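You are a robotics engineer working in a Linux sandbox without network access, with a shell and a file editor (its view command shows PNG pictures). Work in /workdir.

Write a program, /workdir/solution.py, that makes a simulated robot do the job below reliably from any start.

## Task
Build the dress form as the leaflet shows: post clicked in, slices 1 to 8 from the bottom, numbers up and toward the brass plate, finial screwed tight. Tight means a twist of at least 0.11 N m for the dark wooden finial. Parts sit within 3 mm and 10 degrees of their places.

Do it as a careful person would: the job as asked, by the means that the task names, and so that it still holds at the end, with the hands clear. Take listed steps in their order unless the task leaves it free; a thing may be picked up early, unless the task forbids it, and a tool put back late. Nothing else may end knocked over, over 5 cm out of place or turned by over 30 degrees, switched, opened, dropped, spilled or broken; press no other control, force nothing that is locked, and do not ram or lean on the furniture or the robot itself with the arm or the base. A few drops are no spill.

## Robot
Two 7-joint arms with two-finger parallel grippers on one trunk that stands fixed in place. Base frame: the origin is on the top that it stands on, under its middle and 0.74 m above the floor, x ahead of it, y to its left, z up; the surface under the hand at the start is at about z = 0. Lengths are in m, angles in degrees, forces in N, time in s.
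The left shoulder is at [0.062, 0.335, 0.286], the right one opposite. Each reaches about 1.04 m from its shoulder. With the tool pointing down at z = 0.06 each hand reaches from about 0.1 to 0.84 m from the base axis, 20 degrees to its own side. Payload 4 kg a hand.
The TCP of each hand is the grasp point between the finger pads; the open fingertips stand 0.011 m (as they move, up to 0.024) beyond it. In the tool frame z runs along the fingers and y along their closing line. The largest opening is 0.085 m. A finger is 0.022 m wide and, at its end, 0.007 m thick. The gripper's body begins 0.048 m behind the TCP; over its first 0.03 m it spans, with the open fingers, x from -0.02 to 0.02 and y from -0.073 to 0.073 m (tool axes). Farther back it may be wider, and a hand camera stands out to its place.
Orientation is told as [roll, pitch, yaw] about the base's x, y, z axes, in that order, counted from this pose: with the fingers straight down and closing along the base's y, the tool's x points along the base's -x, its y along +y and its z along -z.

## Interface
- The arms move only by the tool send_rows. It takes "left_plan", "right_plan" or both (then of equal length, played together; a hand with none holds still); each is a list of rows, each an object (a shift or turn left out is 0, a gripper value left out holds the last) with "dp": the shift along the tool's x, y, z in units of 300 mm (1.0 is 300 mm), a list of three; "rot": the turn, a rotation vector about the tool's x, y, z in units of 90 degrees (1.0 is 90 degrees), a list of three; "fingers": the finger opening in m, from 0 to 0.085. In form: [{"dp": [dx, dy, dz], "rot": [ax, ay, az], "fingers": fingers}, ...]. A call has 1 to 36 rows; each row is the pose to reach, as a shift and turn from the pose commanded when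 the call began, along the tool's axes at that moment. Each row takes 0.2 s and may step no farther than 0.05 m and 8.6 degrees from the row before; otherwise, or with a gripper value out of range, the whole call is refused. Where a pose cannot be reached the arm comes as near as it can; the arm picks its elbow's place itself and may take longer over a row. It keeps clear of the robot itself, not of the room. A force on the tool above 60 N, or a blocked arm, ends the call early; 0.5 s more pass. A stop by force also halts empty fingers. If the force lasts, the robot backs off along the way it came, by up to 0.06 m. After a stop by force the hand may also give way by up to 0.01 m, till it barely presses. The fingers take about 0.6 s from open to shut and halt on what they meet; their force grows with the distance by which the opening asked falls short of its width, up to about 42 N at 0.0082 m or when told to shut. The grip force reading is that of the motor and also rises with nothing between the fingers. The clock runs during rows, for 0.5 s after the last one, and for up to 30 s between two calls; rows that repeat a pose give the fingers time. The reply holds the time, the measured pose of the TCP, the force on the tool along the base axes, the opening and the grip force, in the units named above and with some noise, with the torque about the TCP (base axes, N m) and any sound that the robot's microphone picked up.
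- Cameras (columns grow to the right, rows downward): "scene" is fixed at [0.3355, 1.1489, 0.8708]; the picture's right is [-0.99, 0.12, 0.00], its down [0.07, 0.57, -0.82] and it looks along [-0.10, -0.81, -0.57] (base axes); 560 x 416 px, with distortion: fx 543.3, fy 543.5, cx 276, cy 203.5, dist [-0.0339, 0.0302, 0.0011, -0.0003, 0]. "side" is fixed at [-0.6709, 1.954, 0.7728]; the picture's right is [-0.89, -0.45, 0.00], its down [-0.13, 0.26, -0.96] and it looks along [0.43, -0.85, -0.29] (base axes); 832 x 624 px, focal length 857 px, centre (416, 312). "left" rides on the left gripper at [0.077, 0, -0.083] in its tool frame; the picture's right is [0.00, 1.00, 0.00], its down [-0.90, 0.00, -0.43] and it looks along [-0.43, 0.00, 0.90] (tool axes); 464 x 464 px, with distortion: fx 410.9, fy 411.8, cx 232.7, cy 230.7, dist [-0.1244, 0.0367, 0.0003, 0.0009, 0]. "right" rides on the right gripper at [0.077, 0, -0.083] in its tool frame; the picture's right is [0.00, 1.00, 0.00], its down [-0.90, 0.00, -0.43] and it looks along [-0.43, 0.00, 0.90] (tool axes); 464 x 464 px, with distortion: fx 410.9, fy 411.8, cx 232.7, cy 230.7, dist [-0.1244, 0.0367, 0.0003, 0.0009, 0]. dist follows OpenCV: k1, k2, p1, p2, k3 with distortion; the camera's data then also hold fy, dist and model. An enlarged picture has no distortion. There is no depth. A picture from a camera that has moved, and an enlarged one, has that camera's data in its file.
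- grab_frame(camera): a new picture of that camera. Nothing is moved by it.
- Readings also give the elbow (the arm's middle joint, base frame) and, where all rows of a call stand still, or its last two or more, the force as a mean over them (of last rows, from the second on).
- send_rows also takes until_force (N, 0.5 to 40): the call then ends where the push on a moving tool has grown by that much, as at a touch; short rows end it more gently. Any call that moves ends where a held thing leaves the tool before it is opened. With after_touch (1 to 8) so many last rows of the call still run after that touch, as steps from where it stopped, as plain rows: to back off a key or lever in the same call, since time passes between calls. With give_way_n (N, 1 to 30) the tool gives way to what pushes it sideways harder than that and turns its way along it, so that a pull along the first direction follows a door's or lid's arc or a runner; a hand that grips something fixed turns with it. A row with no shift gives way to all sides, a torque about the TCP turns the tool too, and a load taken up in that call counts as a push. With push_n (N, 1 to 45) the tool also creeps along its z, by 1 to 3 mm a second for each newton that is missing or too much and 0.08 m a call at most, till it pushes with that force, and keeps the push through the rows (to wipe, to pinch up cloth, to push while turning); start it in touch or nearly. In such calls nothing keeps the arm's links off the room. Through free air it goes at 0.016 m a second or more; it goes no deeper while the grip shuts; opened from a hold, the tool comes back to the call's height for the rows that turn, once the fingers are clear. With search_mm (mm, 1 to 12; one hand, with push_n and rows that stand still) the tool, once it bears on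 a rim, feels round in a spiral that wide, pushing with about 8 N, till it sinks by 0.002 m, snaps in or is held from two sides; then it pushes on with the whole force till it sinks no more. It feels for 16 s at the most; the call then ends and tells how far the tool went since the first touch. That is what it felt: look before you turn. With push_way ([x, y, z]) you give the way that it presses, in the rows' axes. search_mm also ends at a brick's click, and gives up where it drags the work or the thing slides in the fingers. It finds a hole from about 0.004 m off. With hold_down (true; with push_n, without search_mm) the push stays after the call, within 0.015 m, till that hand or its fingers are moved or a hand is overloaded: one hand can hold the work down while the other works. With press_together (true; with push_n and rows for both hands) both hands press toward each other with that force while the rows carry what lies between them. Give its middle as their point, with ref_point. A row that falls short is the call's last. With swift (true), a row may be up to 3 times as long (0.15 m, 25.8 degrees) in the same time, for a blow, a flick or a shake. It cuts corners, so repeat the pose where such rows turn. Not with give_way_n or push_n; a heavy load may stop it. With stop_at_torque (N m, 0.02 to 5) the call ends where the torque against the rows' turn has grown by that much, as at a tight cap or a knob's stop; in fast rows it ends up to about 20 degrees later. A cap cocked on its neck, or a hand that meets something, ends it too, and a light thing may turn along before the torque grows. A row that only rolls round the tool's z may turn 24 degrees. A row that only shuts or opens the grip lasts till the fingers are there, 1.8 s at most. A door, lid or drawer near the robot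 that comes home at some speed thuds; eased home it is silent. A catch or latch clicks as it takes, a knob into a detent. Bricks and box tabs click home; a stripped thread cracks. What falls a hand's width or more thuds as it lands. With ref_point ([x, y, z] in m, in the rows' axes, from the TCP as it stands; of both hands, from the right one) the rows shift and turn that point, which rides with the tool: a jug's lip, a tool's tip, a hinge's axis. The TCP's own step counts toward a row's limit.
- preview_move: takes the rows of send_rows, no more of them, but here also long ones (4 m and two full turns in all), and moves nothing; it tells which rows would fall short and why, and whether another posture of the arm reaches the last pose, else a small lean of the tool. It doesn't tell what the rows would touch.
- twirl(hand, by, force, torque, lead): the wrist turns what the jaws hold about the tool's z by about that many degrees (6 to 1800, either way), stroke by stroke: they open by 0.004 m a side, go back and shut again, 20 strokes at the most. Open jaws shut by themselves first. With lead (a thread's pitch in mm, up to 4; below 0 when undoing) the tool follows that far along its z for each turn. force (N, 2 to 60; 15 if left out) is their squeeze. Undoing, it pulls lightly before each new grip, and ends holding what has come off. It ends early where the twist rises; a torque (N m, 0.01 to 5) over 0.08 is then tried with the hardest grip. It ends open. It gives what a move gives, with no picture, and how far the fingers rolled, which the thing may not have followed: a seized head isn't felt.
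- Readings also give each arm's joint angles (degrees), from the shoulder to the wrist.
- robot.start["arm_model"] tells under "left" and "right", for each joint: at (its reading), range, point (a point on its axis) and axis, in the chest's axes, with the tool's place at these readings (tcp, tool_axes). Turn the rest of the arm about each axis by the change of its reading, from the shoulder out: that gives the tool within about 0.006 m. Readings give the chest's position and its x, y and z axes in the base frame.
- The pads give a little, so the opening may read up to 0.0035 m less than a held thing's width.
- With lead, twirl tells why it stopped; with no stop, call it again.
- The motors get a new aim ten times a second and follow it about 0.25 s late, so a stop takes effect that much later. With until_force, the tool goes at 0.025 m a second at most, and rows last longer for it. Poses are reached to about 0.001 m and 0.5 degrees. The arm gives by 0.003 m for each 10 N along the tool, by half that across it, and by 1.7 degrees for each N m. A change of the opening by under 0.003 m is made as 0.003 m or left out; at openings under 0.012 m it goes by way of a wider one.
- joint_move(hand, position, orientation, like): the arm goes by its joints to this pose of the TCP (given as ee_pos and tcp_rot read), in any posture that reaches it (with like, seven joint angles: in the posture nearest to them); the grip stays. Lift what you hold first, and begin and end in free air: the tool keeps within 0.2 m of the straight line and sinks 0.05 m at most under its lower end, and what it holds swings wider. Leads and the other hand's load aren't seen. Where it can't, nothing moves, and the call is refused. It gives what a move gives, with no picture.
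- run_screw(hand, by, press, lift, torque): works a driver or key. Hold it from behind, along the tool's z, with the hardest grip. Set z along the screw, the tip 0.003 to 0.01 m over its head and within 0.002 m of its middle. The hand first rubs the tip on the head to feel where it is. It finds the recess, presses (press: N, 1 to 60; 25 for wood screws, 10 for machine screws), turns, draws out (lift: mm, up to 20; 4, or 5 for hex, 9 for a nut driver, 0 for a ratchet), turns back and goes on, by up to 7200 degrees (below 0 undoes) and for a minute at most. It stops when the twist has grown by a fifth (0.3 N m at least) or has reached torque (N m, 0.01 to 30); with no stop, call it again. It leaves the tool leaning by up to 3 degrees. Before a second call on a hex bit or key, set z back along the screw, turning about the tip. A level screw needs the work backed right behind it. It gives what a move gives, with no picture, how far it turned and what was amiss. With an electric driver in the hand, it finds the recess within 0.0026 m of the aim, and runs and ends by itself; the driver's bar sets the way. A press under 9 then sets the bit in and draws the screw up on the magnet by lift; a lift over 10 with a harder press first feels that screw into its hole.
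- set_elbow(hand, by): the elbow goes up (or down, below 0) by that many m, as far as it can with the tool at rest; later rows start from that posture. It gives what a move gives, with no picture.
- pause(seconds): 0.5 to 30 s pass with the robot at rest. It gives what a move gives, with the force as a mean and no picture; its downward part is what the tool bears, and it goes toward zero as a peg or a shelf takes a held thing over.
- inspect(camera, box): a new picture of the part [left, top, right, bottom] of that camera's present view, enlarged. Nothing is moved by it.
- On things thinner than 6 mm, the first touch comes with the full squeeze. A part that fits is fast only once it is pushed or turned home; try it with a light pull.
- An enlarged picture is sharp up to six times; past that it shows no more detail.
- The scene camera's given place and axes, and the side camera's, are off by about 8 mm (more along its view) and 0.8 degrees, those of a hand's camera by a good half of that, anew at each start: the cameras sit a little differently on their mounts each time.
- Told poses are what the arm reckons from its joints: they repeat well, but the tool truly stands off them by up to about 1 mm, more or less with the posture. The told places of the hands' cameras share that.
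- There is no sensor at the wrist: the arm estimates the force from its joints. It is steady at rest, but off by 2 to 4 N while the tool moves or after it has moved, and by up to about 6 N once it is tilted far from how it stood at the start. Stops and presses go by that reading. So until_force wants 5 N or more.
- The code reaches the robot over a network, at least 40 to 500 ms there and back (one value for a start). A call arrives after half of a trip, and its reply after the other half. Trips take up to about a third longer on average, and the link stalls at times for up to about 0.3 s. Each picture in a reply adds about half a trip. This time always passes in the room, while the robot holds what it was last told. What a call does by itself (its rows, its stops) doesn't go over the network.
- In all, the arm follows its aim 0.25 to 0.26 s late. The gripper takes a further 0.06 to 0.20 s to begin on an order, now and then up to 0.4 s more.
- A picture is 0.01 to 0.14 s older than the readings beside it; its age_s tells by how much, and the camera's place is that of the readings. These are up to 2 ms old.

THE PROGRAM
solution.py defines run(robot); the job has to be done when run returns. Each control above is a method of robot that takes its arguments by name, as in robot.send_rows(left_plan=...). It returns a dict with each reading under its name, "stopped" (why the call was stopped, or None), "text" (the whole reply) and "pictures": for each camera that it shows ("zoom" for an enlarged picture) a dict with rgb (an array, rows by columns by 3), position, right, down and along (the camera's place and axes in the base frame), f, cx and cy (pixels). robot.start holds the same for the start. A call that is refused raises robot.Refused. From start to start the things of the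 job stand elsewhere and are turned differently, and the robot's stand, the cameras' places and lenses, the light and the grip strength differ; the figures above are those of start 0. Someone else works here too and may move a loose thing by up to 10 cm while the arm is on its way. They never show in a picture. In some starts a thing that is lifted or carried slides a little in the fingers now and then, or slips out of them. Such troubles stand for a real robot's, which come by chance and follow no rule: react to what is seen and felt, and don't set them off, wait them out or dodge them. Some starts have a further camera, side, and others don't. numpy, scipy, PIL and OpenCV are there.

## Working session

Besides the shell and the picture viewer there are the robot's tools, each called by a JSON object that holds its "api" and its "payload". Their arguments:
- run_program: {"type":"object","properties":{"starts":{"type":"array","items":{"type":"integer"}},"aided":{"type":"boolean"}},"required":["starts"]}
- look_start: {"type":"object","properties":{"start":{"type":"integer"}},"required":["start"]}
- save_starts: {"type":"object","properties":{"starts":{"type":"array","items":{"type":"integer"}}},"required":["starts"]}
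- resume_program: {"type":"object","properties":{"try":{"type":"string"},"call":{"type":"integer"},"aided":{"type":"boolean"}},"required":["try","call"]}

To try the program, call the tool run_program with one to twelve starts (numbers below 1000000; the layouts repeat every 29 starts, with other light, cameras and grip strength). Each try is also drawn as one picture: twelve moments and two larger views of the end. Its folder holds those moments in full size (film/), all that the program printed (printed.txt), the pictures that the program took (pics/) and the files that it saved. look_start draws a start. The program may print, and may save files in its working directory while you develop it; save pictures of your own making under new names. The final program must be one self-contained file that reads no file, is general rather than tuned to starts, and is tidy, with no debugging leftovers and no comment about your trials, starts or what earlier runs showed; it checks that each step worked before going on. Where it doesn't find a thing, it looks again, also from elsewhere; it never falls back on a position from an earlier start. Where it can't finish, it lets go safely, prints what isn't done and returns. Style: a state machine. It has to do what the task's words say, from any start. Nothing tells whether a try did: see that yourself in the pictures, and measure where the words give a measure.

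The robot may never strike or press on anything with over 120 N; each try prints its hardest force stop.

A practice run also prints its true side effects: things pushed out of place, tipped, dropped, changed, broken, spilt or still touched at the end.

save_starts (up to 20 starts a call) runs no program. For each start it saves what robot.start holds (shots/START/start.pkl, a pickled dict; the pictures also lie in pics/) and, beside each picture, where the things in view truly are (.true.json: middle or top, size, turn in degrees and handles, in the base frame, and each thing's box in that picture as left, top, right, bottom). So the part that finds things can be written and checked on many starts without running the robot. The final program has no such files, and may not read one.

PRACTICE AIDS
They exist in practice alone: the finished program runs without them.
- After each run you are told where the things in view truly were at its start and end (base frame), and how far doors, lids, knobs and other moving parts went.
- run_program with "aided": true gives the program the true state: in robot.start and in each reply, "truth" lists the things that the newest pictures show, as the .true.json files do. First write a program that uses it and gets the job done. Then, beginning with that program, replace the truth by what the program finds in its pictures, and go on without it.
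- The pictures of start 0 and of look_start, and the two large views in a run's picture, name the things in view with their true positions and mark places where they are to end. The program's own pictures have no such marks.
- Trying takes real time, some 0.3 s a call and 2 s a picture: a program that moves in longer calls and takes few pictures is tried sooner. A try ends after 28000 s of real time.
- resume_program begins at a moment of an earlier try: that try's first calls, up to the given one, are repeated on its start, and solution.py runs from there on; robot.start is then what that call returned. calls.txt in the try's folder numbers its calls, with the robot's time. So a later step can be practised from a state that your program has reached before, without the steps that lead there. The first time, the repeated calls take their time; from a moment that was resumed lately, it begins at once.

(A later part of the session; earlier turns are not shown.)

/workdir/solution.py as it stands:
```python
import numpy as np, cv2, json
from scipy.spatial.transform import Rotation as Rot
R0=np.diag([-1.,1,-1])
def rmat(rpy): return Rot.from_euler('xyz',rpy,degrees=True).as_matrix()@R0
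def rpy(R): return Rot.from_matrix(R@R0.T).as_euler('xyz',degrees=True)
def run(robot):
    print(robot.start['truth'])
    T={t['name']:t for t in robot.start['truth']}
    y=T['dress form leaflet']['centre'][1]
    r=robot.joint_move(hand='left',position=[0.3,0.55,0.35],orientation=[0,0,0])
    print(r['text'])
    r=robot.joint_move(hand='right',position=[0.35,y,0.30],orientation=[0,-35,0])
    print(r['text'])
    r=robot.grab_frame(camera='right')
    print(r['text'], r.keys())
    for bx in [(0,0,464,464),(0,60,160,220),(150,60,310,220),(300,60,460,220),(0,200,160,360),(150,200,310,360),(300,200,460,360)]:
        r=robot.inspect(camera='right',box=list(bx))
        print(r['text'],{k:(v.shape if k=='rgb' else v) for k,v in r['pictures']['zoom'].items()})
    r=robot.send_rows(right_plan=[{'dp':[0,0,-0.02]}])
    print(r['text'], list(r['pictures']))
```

{"api": "run_program", "payload": {"starts": [0], "aided": true}}

```text
start 0: the program ran to its end; ended at 9 s after 11 calls; force stops 0; side effects: none; picture: runs/004_start0/film.png
truly, at the start (base frame, m): dress form foot middle [0.239, -0.011, 0.014], turned -92.0 degrees; long dark sleeve middle [0.415, 0.346, 0.015], turned -174.0 degrees; dress form slice middle [0.271, -0.317, 0.017], turned -90.0 degrees; dress form slice middle [0.361, 0.257, 0.017], turned 90.0 degrees; dress form slice middle [0.263, 0.17, 0.017], turned 79.0 degrees; dress form slice middle [0.35, -0.167, 0.017], turned 15.0 degrees; dress form slice middle [0.24, 0.309, 0.017], turned -10.0 degrees; dress form slice middle [0.366, -0.318, 0.017], turned 82.0 degrees; dress form slice middle [0.359, 0.132, 0.017], turned -86.0 degrees; dress form slice middle [0.222, -0.207, 0.016], turned 168.0 degrees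; short pale neck middle [0.337, -0.442, 0.009], turned -109.0 degrees; brass neck disc middle [0.449, -0.225, 0.012], turned -140.0 degrees; flat metal post middle [0.438, 0.09, 0.017], turned -90.0 degrees; dark wooden finial middle [0.441, -0.156, 0.022], turned 83.0 degrees; dress form leaflet middle [0.619, -0.076, 0.133], turned -87.0 degrees; finial board middle [0.358, -0.255, 0.009], turned -90.0 degrees
truly, at the end (base frame, m): dress form foot middle [0.239, -0.011, 0.014], turned -92.0 degrees; long dark sleeve middle [0.415, 0.346, 0.015], turned -174.0 degrees; dress form slice middle [0.271, -0.317, 0.017], turned -90.0 degrees; dress form slice middle [0.361, 0.257, 0.017], turned 90.0 degrees; dress form slice middle [0.263, 0.17, 0.017], turned 79.0 degrees; dress form slice middle [0.35, -0.167, 0.017], turned 15.0 degrees; dress form slice middle [0.24, 0.309, 0.017], turned -10.0 degrees; dress form slice middle [0.366, -0.318, 0.017], turned 82.0 degrees; dress form slice middle [0.359, 0.132, 0.017], turned -86.0 degrees; dress form slice middle [0.222, -0.207, 0.016], turned 168.0 degrees; short pale neck middle [0.337, -0.442, 0.009], turned -109.0 degrees; brass neck disc middle [0.449, -0.225, 0.012], turned -140.0 degrees; flat metal post middle [0.438, 0.09, 0.017], turned -90.0 degrees; dark wooden finial middle [0.441, -0.156, 0.022], turned 83.0 degrees; dress form leaflet middle [0.619, -0.076, 0.133], turned -87.0 degrees; finial board middle [0.358, -0.255, 0.009], turned -90.0 degrees
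27]), 'right': array([-0.0016,  1.    ,  0.0019]), 'down': array([ 4.899e-01, -8.000e-04,  8.718e-01]), 'along': array([ 0.8718,  0.0024, -0.4899]), 'f': 1092.6, 'cx': 658.1, 'cy': 487.0, 'age_s': 0.031, 'rgb': (464, 464, 3)}
2.82 times; it has an f, cx and cy of its own {'position': array([ 0.2408, -0.0753,  0.3227]), 'right': array([-0.0016,  1.    ,  0.0019]), 'down': array([ 4.900e-01, -8.000e-04,  8.718e-01]), 'along': array([ 0.8718,  0.0023, -0.49  ]), 'f': 1160.0, 'cx': 240.1, 'cy': 494.0, 'age_s': 0.026, 'rgb': (464, 464, 3)}
2.68 times; it has an f, cx and cy of its own {'position': array([ 0.2408, -0.0753,  0.3227]), 'right': array([-0.0016,  1.    ,  0.0019]), 'down': array([ 4.900e-01, -8.000e-04,  8.718e-01]), 'along': array([ 0.8718,  0.0023, -0.49  ]), 'f': 1103.1, 'cx': -181.3, 'cy': 488.3, 'age_s': 0.021, 'rgb': (464, 464, 3)}
2.69 times; it has an f, cx and cy of its own {'position': array([ 0.2408, -0.0753,  0.3227]), 'right': array([-0.0016,  1.    ,  0.0019]), 'down': array([ 0.4899, -0.0009,  0.8718]), 'along': array([ 0.8718,  0.0023, -0.4899]), 'f': 1106.5, 'cx': 660.6, 'cy': 92.0, 'age_s': 0.04, 'rgb': (464, 464, 3)}
2.85 times; it has an f, cx and cy of its own {'position': array([ 0.2408, -0.0753,  0.3227]), 'right': array([-0.0016,  1.    ,  0.002 ]), 'down': array([ 0.4899, -0.0009,  0.8718]), 'along': array([ 0.8718,  0.0023, -0.4899]), 'f': 1171.9, 'cx': 240.0, 'cy': 88.6, 'age_s': 0.035, 'rgb': (464, 464, 3)}
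2.72 times; it has an f, cx and cy of its own {'position': array([ 0.2408, -0.0753,  0.3227]), 'right': array([-0.0016,  1.    ,  0.002 ]), 'down': array([ 0.4899, -0.0009,  0.8718]), 'along': array([ 0.8718,  0.0023, -0.4899]), 'f': 1116.8, 'cx': -183.8, 'cy': 91.4, 'age_s': 0.02, 'rgb': (464, 464, 3)}
t: 9.2
left_ee_pos: [0.3004, 0.55, 0.3493]
left_tcp_rot: [0.0, 0.2, 0.2]
left_force: [0.7, -0.3, 1.9]
left_torque: [0.25, 0.13, 0.06]
left_width: 0.0852
left_grasp_force: 0.1
left_joint angles: [5.6, 1.3, 50.1, 97.8, -0.9, 81.5, -135.5]
left_elbow: [0.0751, 0.3361, 0.7061]
right_ee_pos: [0.3468, -0.076, 0.3048]
right_tcp_rot: [0.1, -35.1, 0.1]
right_force: [2.2, -0.7, 0.5]
right_torque: [0.43, 0.54, -0.24]
right_width: 0.0852
right_grasp_force: 0.0
right_joint angles: [58.4, 0.1, -8.1, 118.1, 40.7, 53.8, 91.3]
right_elbow: [0.0639, -0.3331, 0.7069]
right joints allow a turn about the tool's z of: [260.0, -80.0]
chest position: [-0.0001, -0.0001, 0.2858]
chest axes: [[1.0, 0.0, 0.0], [0.0, 1.0, 0.0], [0.0, 0.0, 1.0]] []
```

```bash
cd /workdir; ls runs/004_start0 runs/004_start0/*/; cat runs/004_start0/calls.txt; head -c 5000 runs/004_start0/printed.txt | tail -c 2500
```

```text
runs/004_start0:
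calls.txt
film
film.png
pics
printed.txt
solution.py

runs/004_start0/film/:
00_0s.png
01_0s.png
02_0s.png
03_5s.png
04_5s.png
05_5s.png
06_5s.png
07_5s.png
08_5s.png
09_9s.png
10_9s.png
11_9s.png

runs/004_start0/pics/:
000_left.json
000_left.png
000_right.json
000_right.png
000_scene.json
000_scene.png
000_side.json
000_side.png
004_right.json
004_right.png
005_zoom.json
005_zoom.png
006_zoom.json
006_zoom.png
007_zoom.json
007_zoom.png
008_zoom.json
008_zoom.png
009_zoom.json
009_zoom.png
010_zoom.json
010_zoom.png
011_zoom.json
011_zoom.png
1 1.9 s joint_move
2 5.4 s joint_move
3 5.6 s grab_frame
4 6.0 s inspect
5 6.3 s inspect
6 6.7 s inspect
7 7.1 s inspect
8 7.4 s inspect
9 7.8 s inspect
10 8.1 s inspect
11 9.2 s send_rows
, 0.07]
left_width: 0.0852
left_grasp_force: 0.0
left_joint angles: [5.6, 1.3, 50.2, 97.8, -0.9, 81.4, -135.5]
left_elbow: [0.0751, 0.3361, 0.7061]
right_ee_pos: [0.4521, -0.0838, 0.3039]
right_tcp_rot: [0.0, 0.0, 0.0]
right_force: [-0.1, 0.2, -0.1]
right_torque: [-0.02, -0.01, -0.03]
right_width: 0.0852
right_grasp_force: 0.1
right_joint angles: [20.9, 22.8, -16.8, 79.5, 6.6, 78.7, 142.2]
right_elbow: [0.213, -0.278, 0.674]
chest position: [-0.0001, -0.0001, 0.2858]
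chest axes: [[1.0, 0.0001, 0.0], [-0.0001, 1.0, 0.0], [0.0, 0.0, 1.0]]
t: 5.4
left_ee_pos: [0.3004, 0.55, 0.3493]
left_tcp_rot: [0.0, 0.2, 0.2]
left_force: [0.7, -0.3, 1.9]
left_torque: [0.25, 0.13, 0.05]
left_width: 0.0852
left_grasp_force: 0.0
left_joint angles: [5.6, 1.3, 50.1, 97.8, -0.9, 81.5, -135.5]
left_elbow: [0.0751, 0.3361, 0.7061]
right_ee_pos: [0.35, -0.0757, 0.2994]
right_tcp_rot: [0.1, -35.1, 0.1]
right_force: [1.9, -0.6, 0.6]
right_torque: [0.27, 0.42, -0.18]
right_width: 0.0852
right_grasp_force: 0.1
right_joint angles: [58.2, 0.6, -7.8, 118.6, 41.3, 52.7, 90.7]
right_elbow: [0.067, -0.3301, 0.707]
chest position: [-0.0001, -0.0001, 0.2858]
chest axes: [[1.0, 0.0, 0.0], [0.0, 1.0, 0.0], [0.0, 0.0, 1.0]]
taken dict_keys(['stopped', 'text', 'taken', 'truth', 'pictures'])
0.93 times; it has an f, cx and cy of its own {'position': array([ 0.2408, -0.0753,  0.3228]), 'right': array([-0.0015,  1.    ,  0.0021]), 'down': array([ 0.4899, -0.0011,  0.8718]), 'along': array([ 0.8718,  0.0024, -0.4899]), 'f': 381.3, 'cx': 233.3, 'cy': 230.7, 'age_s': 0.046, 'rgb': (464, 464, 3)}
2.66 times; it has an f, cx and cy of its own {'position': array([ 0.2408, -0.0752,  0.3227]), 'right': array([-0.0016,  1.    ,  0.0019]), 'down': array([ 4.899e-01, -8.000e-04,  8.718e-01]), 'along': array([ 0.8718,  0.0024, -0.4899]), 'f': 1092.6, 'cx': 658.1, 'cy': 487.0, 'age_s': 0.031, 'rgb': (464, 464, 3)}
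2.82 times; it has an f, cx and cy of its own {'position': array([ 0.2408, -0.0753,  0.3227]), 'right': array([-0.0016,  1.    ,  0.0019]), 'down': array([ 4.900e-01, -8.000e-04,  8.718e-01]), 'along': array([ 0.8718,  0.0023, -0.49  ]), 'f': 1160.0, 'cx': 240.1, 'cy': 494.0, 'age_s': 0.026, 'rgb': (464, 464, 3)}
2.68 times; it has an f, cx and cy of its own {'position': array([ 0.2408, -0.0753,  0.3227]), 'right': array([-0.0016,  1.    ,  0.0019]), 'down': array([ 4.900e-01, -8.000e-04,  8.718e-01]), 'along': array([ 0.8718,  0.0023, -0.49  ]), 'f': 1103.1, 'cx': -181.3, 'cy': 488.3, 'age_s': 0.021, 'r
```

View /workdir/runs/004_start0/film.png

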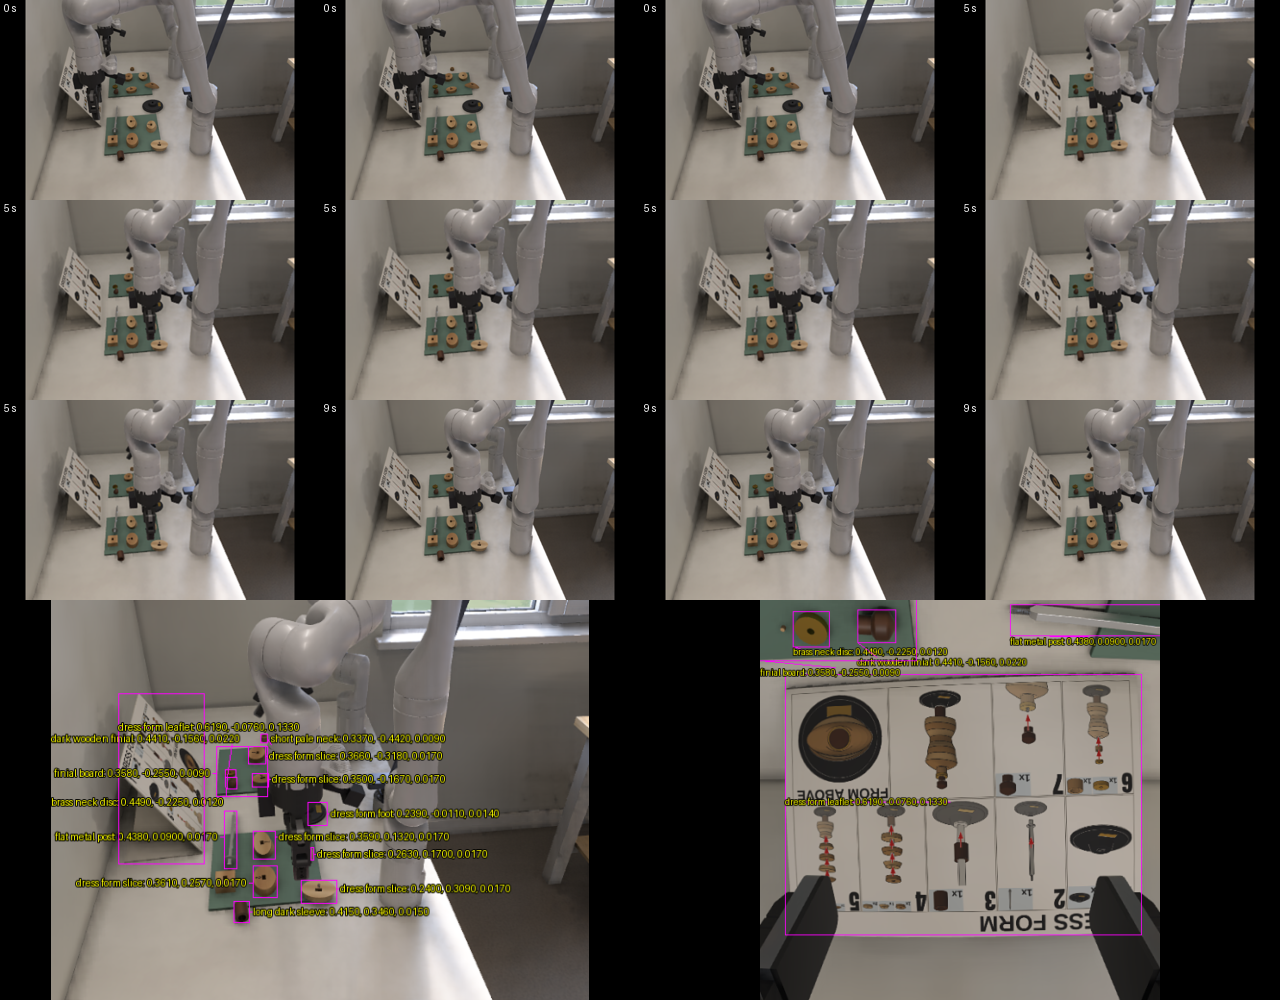

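```bash
cd /workdir; python3 - <<'E'
import cv2,numpy as np
ims=[cv2.imread(f'runs/004_start0/pics/{i:03d}_zoom.png') for i in range(6,12)]
m=np.vstack([np.hstack(ims[:3]),np.hstack(ims[3:])])[::-1,::-1]
cv2.imwrite('my/leaf.png',cv2.resize(m,None,fx=1.3,fy=1.3,interpolation=cv2.INTER_CUBIC))
E
```

```text
(no output)
```

View /workdir/my/leaf.png

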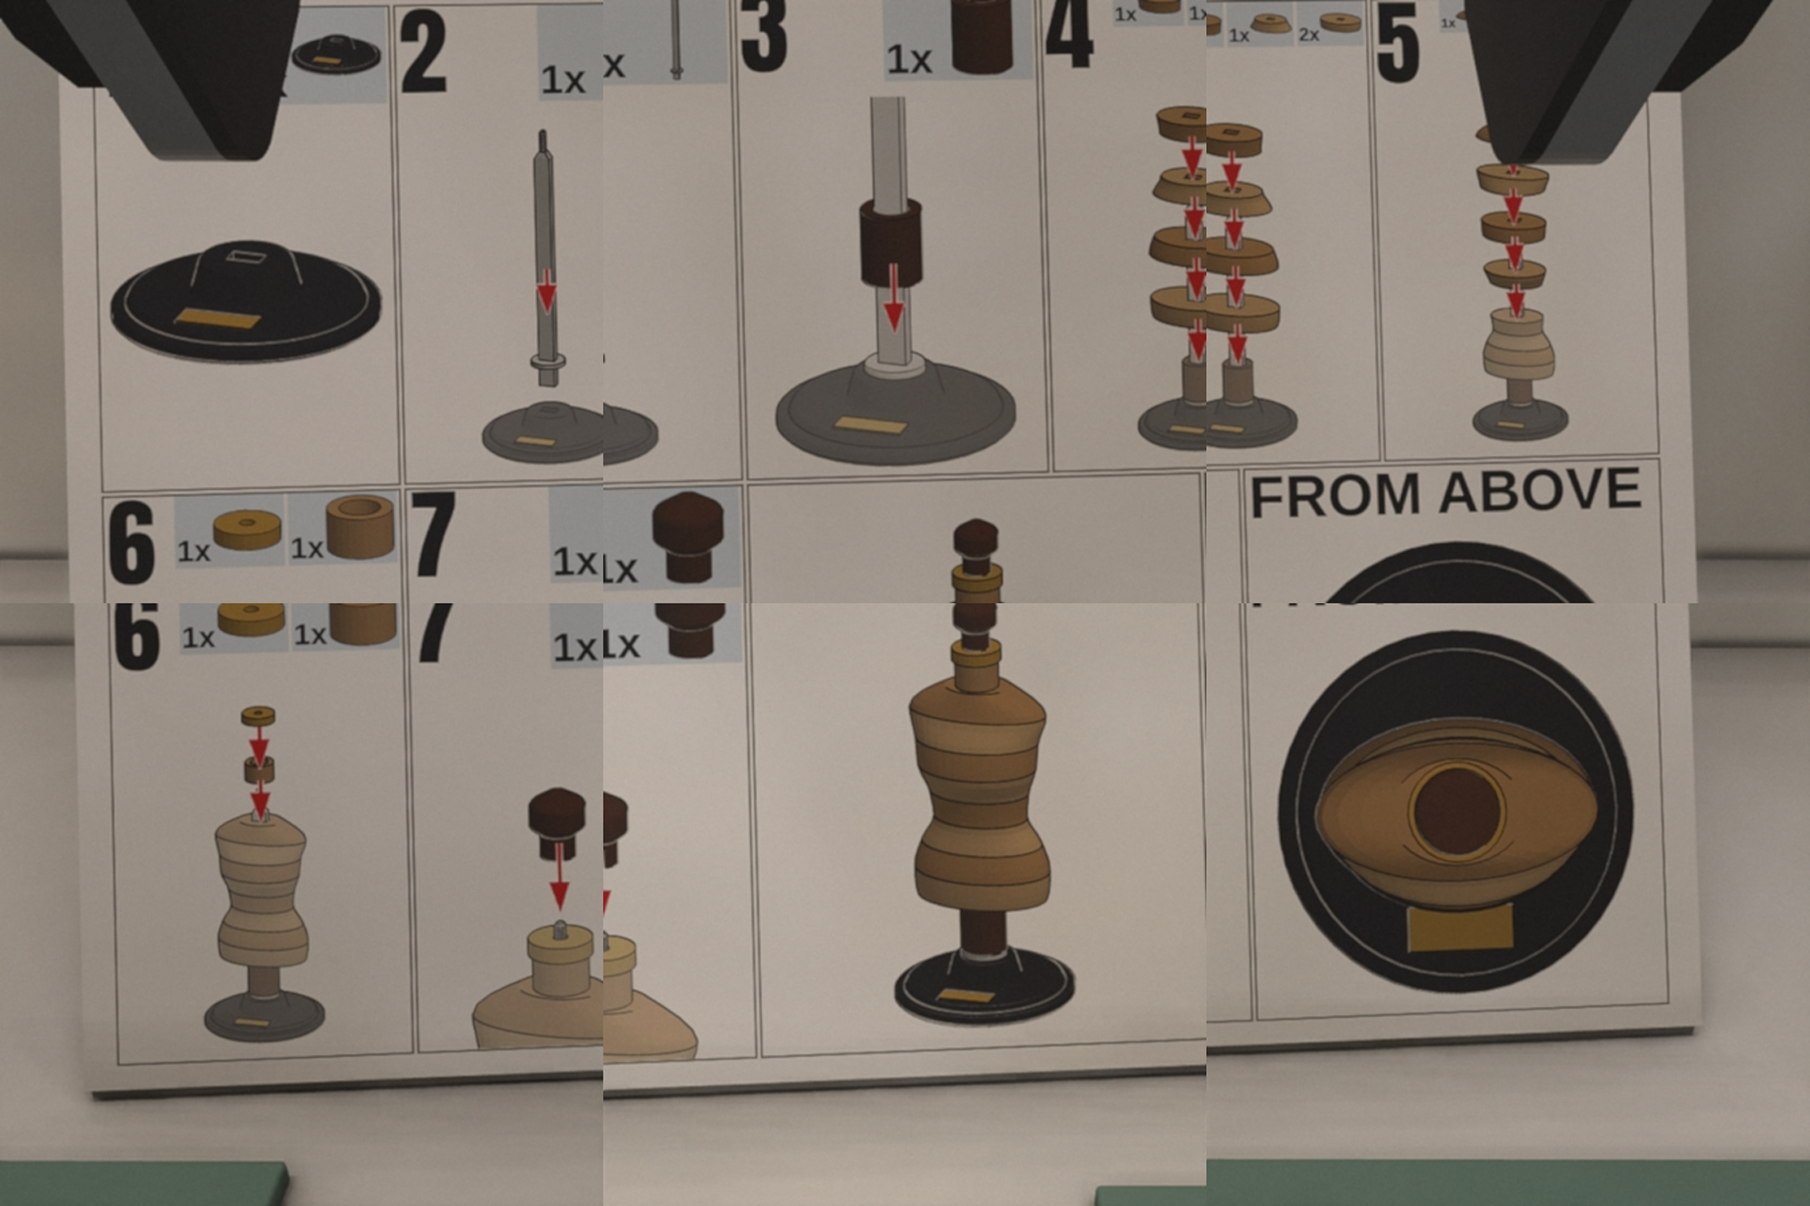

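```bash
cd /workdir; cat > base0.py <<'E'
import numpy as np, cv2, json, pickle
from scipy.spatial.transform import Rotation as Rot
R0=np.diag([-1.,1,-1])
CAMP=np.array([0.077,0,-0.083]); CAMA=np.array([-0.432,0,0.902])
def rmat(rpy): return Rot.from_euler('xyz',rpy,degrees=True).as_matrix()@R0
def rpy(R): return Rot.from_matrix(R@R0.T).as_euler('xyz',degrees=True)
class Bot:
    def __init__(s,robot):
        s.r=robot; s.last=robot.start; s.truth=robot.start.get('truth')
    def pose(s,h): return np.array(s.last[h+'_ee_pos']),rmat(s.last[h+'_tcp_rot'])
    def call(s,name,**k):
        r=getattr(s.r,name)(**k)
        if 'left_ee_pos' in r: s.last=r
        return r
    def move(s,h,p,R,fingers=None,step=0.04,astep=8,**k):
        p=np.array(p,float)
        p0,Ra=s.pose(h)
        d=Ra.T@(p-p0); rv=Rot.from_matrix(Ra.T@R).as_rotvec(degrees=True)
        n=int(max(1,np.ceil(np.linalg.norm(d)/step),np.ceil(np.linalg.norm(rv)/astep)))
        rows=[{'dp':list(d*i/n/0.3),'rot':list(rv*i/n/90)} for i in range(1,n+1)]
        if fingers is not None:
            for r in rows: r['fingers']=fingers
        return s.call('send_rows',**{h+'_plan':rows},**k)
    def look(s,h,target,dist,pitch=25.6,yaw=0,box=None,joint=False):
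        R=rmat([0,pitch,yaw]); c=np.array(target)-R@CAMA*dist; p=c-R@CAMP
        if joint: s.call('joint_move',hand=h,position=list(p),orientation=list(rpy(R)))
        else: s.move(h,p,R)
        if box is None: return s.call('grab_frame',camera=h)['pictures'][h]
        return s.call('inspect',camera=h,box=[232-box,231-box,232+box,231+box])['pictures']['zoom']
E
cat base0.py > solution.py; cat >> solution.py <<'E'
def run(robot):
    b=Bot(robot)
    T=robot.start['truth']
    b.move('left',[0.3,0.55,0.3],rmat([0,0,0]))
    for h,sel in (('right',lambda y:y<0.05),('left',lambda y:y>=0.05)):
        for t in T:
            c=t['centre']
            if not sel(c[1]) or 'leaflet' in t['name'] or 'board' in t['name']: continue
            if 'post' in t['name']:
                for dy in (-0.1,0.1):
                    b.look(h,[c[0],c[1]+dy,0.015],0.2,box=55); print('post',dy)
                b.look(h,[c[0],c[1],0.015],0.26)
                continue
            sz=max(t['size'])
            b.look(h,c,0.2,box=max(40,int(sz*0.6/0.2*411)))
            print(t)
        if h=='right':
            b.look(h,[0.46,-0.25,0.01],0.2)
            b.look(h,[0.44,-0.25,0.01],0.2,pitch=-25)
            b.look(h,[0.239,-0.011,0.02],0.2,pitch=-25,yaw=90,box=130)
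            b.move(h,[0.3,-0.5,0.3],rmat([0,0,0]))
    b.look('left',[0.44,0.25,0.03],0.2,box=70)
    b.look('left',[0.44,0.25,0.03],0.2,pitch=-25)
    b.look('left',[0.415,0.346,0.015],0.2,pitch=-30,box=50)
E
```

```text
(no output)
```

{"api": "run_program", "payload": {"starts": [0], "aided": true}}

```text
start 0: the program ran to its end; ended at 62 s after 46 calls; force stops 0; side effects: pressed on wallx- with the arm or base; picture: runs/005_start0/film.png
truly, at the start (base frame, m): dress form foot middle [0.239, -0.011, 0.014], turned -92.0 degrees; long dark sleeve middle [0.415, 0.346, 0.015], turned -174.0 degrees; dress form slice middle [0.271, -0.317, 0.017], turned -90.0 degrees; dress form slice middle [0.361, 0.257, 0.017], turned 90.0 degrees; dress form slice middle [0.263, 0.17, 0.017], turned 79.0 degrees; dress form slice middle [0.35, -0.167, 0.017], turned 15.0 degrees; dress form slice middle [0.24, 0.309, 0.017], turned -10.0 degrees; dress form slice middle [0.366, -0.318, 0.017], turned 82.0 degrees; dress form slice middle [0.359, 0.132, 0.017], turned -86.0 degrees; dress form slice middle [0.222, -0.207, 0.016], turned 168.0 degrees; short pale neck middle [0.337, -0.442, 0.009], turned -109.0 degrees; brass neck disc middle [0.449, -0.225, 0.012], turned -140.0 degrees; flat metal post middle [0.438, 0.09, 0.017], turned -90.0 degrees; dark wooden finial middle [0.441, -0.156, 0.022], turned 83.0 degrees; dress form leaflet middle [0.619, -0.076, 0.133], turned -87.0 degrees; finial board middle [0.358, -0.255, 0.009], turned -90.0 degrees
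truly, at the end (base frame, m): dress form foot middle [0.239, -0.011, 0.014], turned -92.0 degrees; long dark sleeve middle [0.415, 0.346, 0.015], turned -174.0 degrees; dress form slice middle [0.271, -0.317, 0.017], turned -90.0 degrees; dress form slice middle [0.361, 0.257, 0.017], turned 90.0 degrees; dress form slice middle [0.263, 0.17, 0.017], turned 79.0 degrees; dress form slice middle [0.35, -0.167, 0.017], turned 15.0 degrees; dress form slice middle [0.24, 0.309, 0.017], turned -10.0 degrees; dress form slice middle [0.366, -0.318, 0.017], turned 82.0 degrees; dress form slice middle [0.359, 0.132, 0.017], turned -86.0 degrees; dress form slice middle [0.222, -0.207, 0.016], turned 168.0 degrees; short pale neck middle [0.337, -0.442, 0.009], turned -109.0 degrees; brass neck disc middle [0.449, -0.225, 0.012], turned -140.0 degrees; flat metal post middle [0.438, 0.09, 0.017], turned -90.0 degrees; dark wooden finial middle [0.441, -0.156, 0.022], turned 83.0 degrees; post board middle [0.358, 0.195, 0.016], turned -90.0 degrees; finial board middle [0.358, -0.255, 0.009], turned -90.0 degrees
{'name': 'dress form foot', 'centre': [0.239, -0.011, 0.014], 'size': [0.116, 0.116, 0.028], 'yaw': -92.0, 'tilt': 0, 'foot_top_z': [0.0, 0.028]}
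{'name': 'dress form slice', 'centre': [0.271, -0.317, 0.017], 'size': [0.09, 0.058, 0.018], 'yaw': -90.0, 'tilt': 0, 'foot_top_z': [0.008, 0.026]}
{'name': 'dress form slice', 'centre': [0.35, -0.167, 0.017], 'size': [0.066, 0.046, 0.018], 'yaw': 15.0, 'tilt': 0, 'foot_top_z': [0.008, 0.026]}
{'name': 'dress form slice', 'centre': [0.366, -0.318, 0.017], 'size': [0.082, 0.056, 0.018], 'yaw': 82.0, 'tilt': 0, 'foot_top_z': [0.008, 0.026]}
{'name': 'dress form slice', 'centre': [0.222, -0.207, 0.016], 'size': [0.092, 0.044, 0.018], 'yaw': 168.0, 'tilt': 9, 'foot_top_z': [-0.001, 0.033]}
{'name': 'short pale neck', 'centre': [0.337, -0.442, 0.009], 'size': [0.028, 0.028, 0.018], 'yaw': -109.0, 'tilt': 0, 'foot_top_z': [0.0, 0.018]}
{'name': 'brass neck disc', 'centre': [0.449, -0.225, 0.012], 'size': [0.032, 0.03, 0.008], 'yaw': -140.0, 'tilt': 0, 'foot_top_z': [0.008, 0.016]}
{'name': 'dark wooden finial', 'centre': [0.441, -0.156, 0.022], 'size': [0.028, 0.028, 0.034], 'yaw': 83.0, 'tilt': 94, 'foot_top_z': [0.007, 0.037]}
{'name': 'long dark sleeve', 'centre': [0.415, 0.346, 0.015], 'size': [0.03, 0.03, 0.036], 'yaw': -174.0, 'tilt': 90, 'foot_top_z': [-0.004, 0.033]}
{'name': 'dress form slice', 'centre': [0.361, 0.257, 0.017], 'size': [0.09, 0.058, 0.018], 'yaw': 90.0, 'tilt': 0, 'foot_top_z': [0.008, 0.026]}
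{'name': 'dress form slice', 'centre': [0.263, 0.17, 0.017], 'size': [0.08, 0.052, 0.018], 'yaw': 79.0, 'tilt': 0, 'foot_top_z': [0.008, 0.026]}
{'name': 'dress form slice', 'centre': [0.24, 0.309, 0.017], 'size': [0.078, 0.056, 0.018], 'yaw': -10.0, 'tilt': 0, 'foot_top_z': [0.008, 0.026]}
{'name': 'dress form slice', 'centre': [0.359, 0.132, 0.017], 'size': [0.092, 0.054, 0.018], 'yaw': -86.0, 'tilt': 0, 'foot_top_z': [0.008, 0.026]}
post -0.1
post 0.1
```

```bash
cd /workdir; cat runs/005_start0/calls.txt | tr '\n' ';'; ls runs/005_start0/pics/*.png; python3 - <<'E'
import cv2,numpy as np,glob
fs=sorted(glob.glob('runs/005_start0/pics/*.png'))[4:]
ims=[]
for f in fs:
    im=cv2.imread(f); im=np.clip(im*1.4,0,255).astype('uint8'); cv2.putText(im,f[-13:-4],(5,20),0,0.6,(0,255,255),1); ims.append(im)
while len(ims)%12: ims.append(ims[0]*0)
for k in range(len(ims)//12):
    cv2.imwrite(f'my/parts{k}.png',np.vstack([np.hstack(ims[k*12+i*4:k*12+i*4+4]) for i in range(3)]))
E
```

```text
1 2.4 s send_rows;2 5.3 s send_rows;3 5.5 s inspect;4 8.7 s send_rows;5 9.0 s inspect;6 11.6 s send_rows;7 11.8 s inspect;8 14.2 s send_rows;9 14.5 s inspect;10 16.3 s send_rows;11 16.6 s inspect;12 19.0 s send_rows;13 19.2 s inspect;14 21.5 s send_rows;15 21.7 s inspect;16 23.0 s send_rows;17 23.2 s inspect;18 24.7 s send_rows;19 24.9 s grab_frame;20 28.8 s send_rows;21 29.1 s grab_frame;22 30.1 s send_rows;23 30.4 s inspect;24 35.9 s send_rows;25 39.0 s send_rows;26 39.2 s inspect;27 41.5 s send_rows;28 41.7 s inspect;29 43.4 s send_rows;30 43.6 s inspect;31 45.2 s send_rows;32 45.5 s inspect;33 47.5 s send_rows;34 47.8 s inspect;35 49.9 s send_rows;36 50.1 s inspect;37 52.7 s send_rows;38 53.0 s inspect;39 55.2 s send_rows;40 55.5 s grab_frame;41 57.3 s send_rows;42 57.5 s inspect;43 59.8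 s send_rows;44 60.0 s grab_frame;45 61.6 s send_rows;46 61.8 s inspect;runs/005_start0/pics/000_left.png
runs/005_start0/pics/000_right.png
runs/005_start0/pics/000_scene.png
runs/005_start0/pics/000_side.png
runs/005_start0/pics/004_zoom.png
runs/005_start0/pics/006_zoom.png
runs/005_start0/pics/009_zoom.png
runs/005_start0/pics/011_zoom.png
runs/005_start0/pics/013_zoom.png
runs/005_start0/pics/016_zoom.png
runs/005_start0/pics/018_zoom.png
runs/005_start0/pics/020_zoom.png
runs/005_start0/pics/023_right.png
runs/005_start0/pics/025_right.png
runs/005_start0/pics/028_zoom.png
runs/005_start0/pics/032_zoom.png
runs/005_start0/pics/035_zoom.png
runs/005_start0/pics/037_zoom.png
runs/005_start0/pics/039_zoom.png
runs/005_start0/pics/042_zoom.png
runs/005_start0/pics/044_zoom.png
runs/005_start0/pics/047_zoom.png
runs/005_start0/pics/049_left.png
runs/005_start0/pics/051_zoom.png
runs/005_start0/pics/054_left.png
runs/005_start0/pics/056_zoom.png
```

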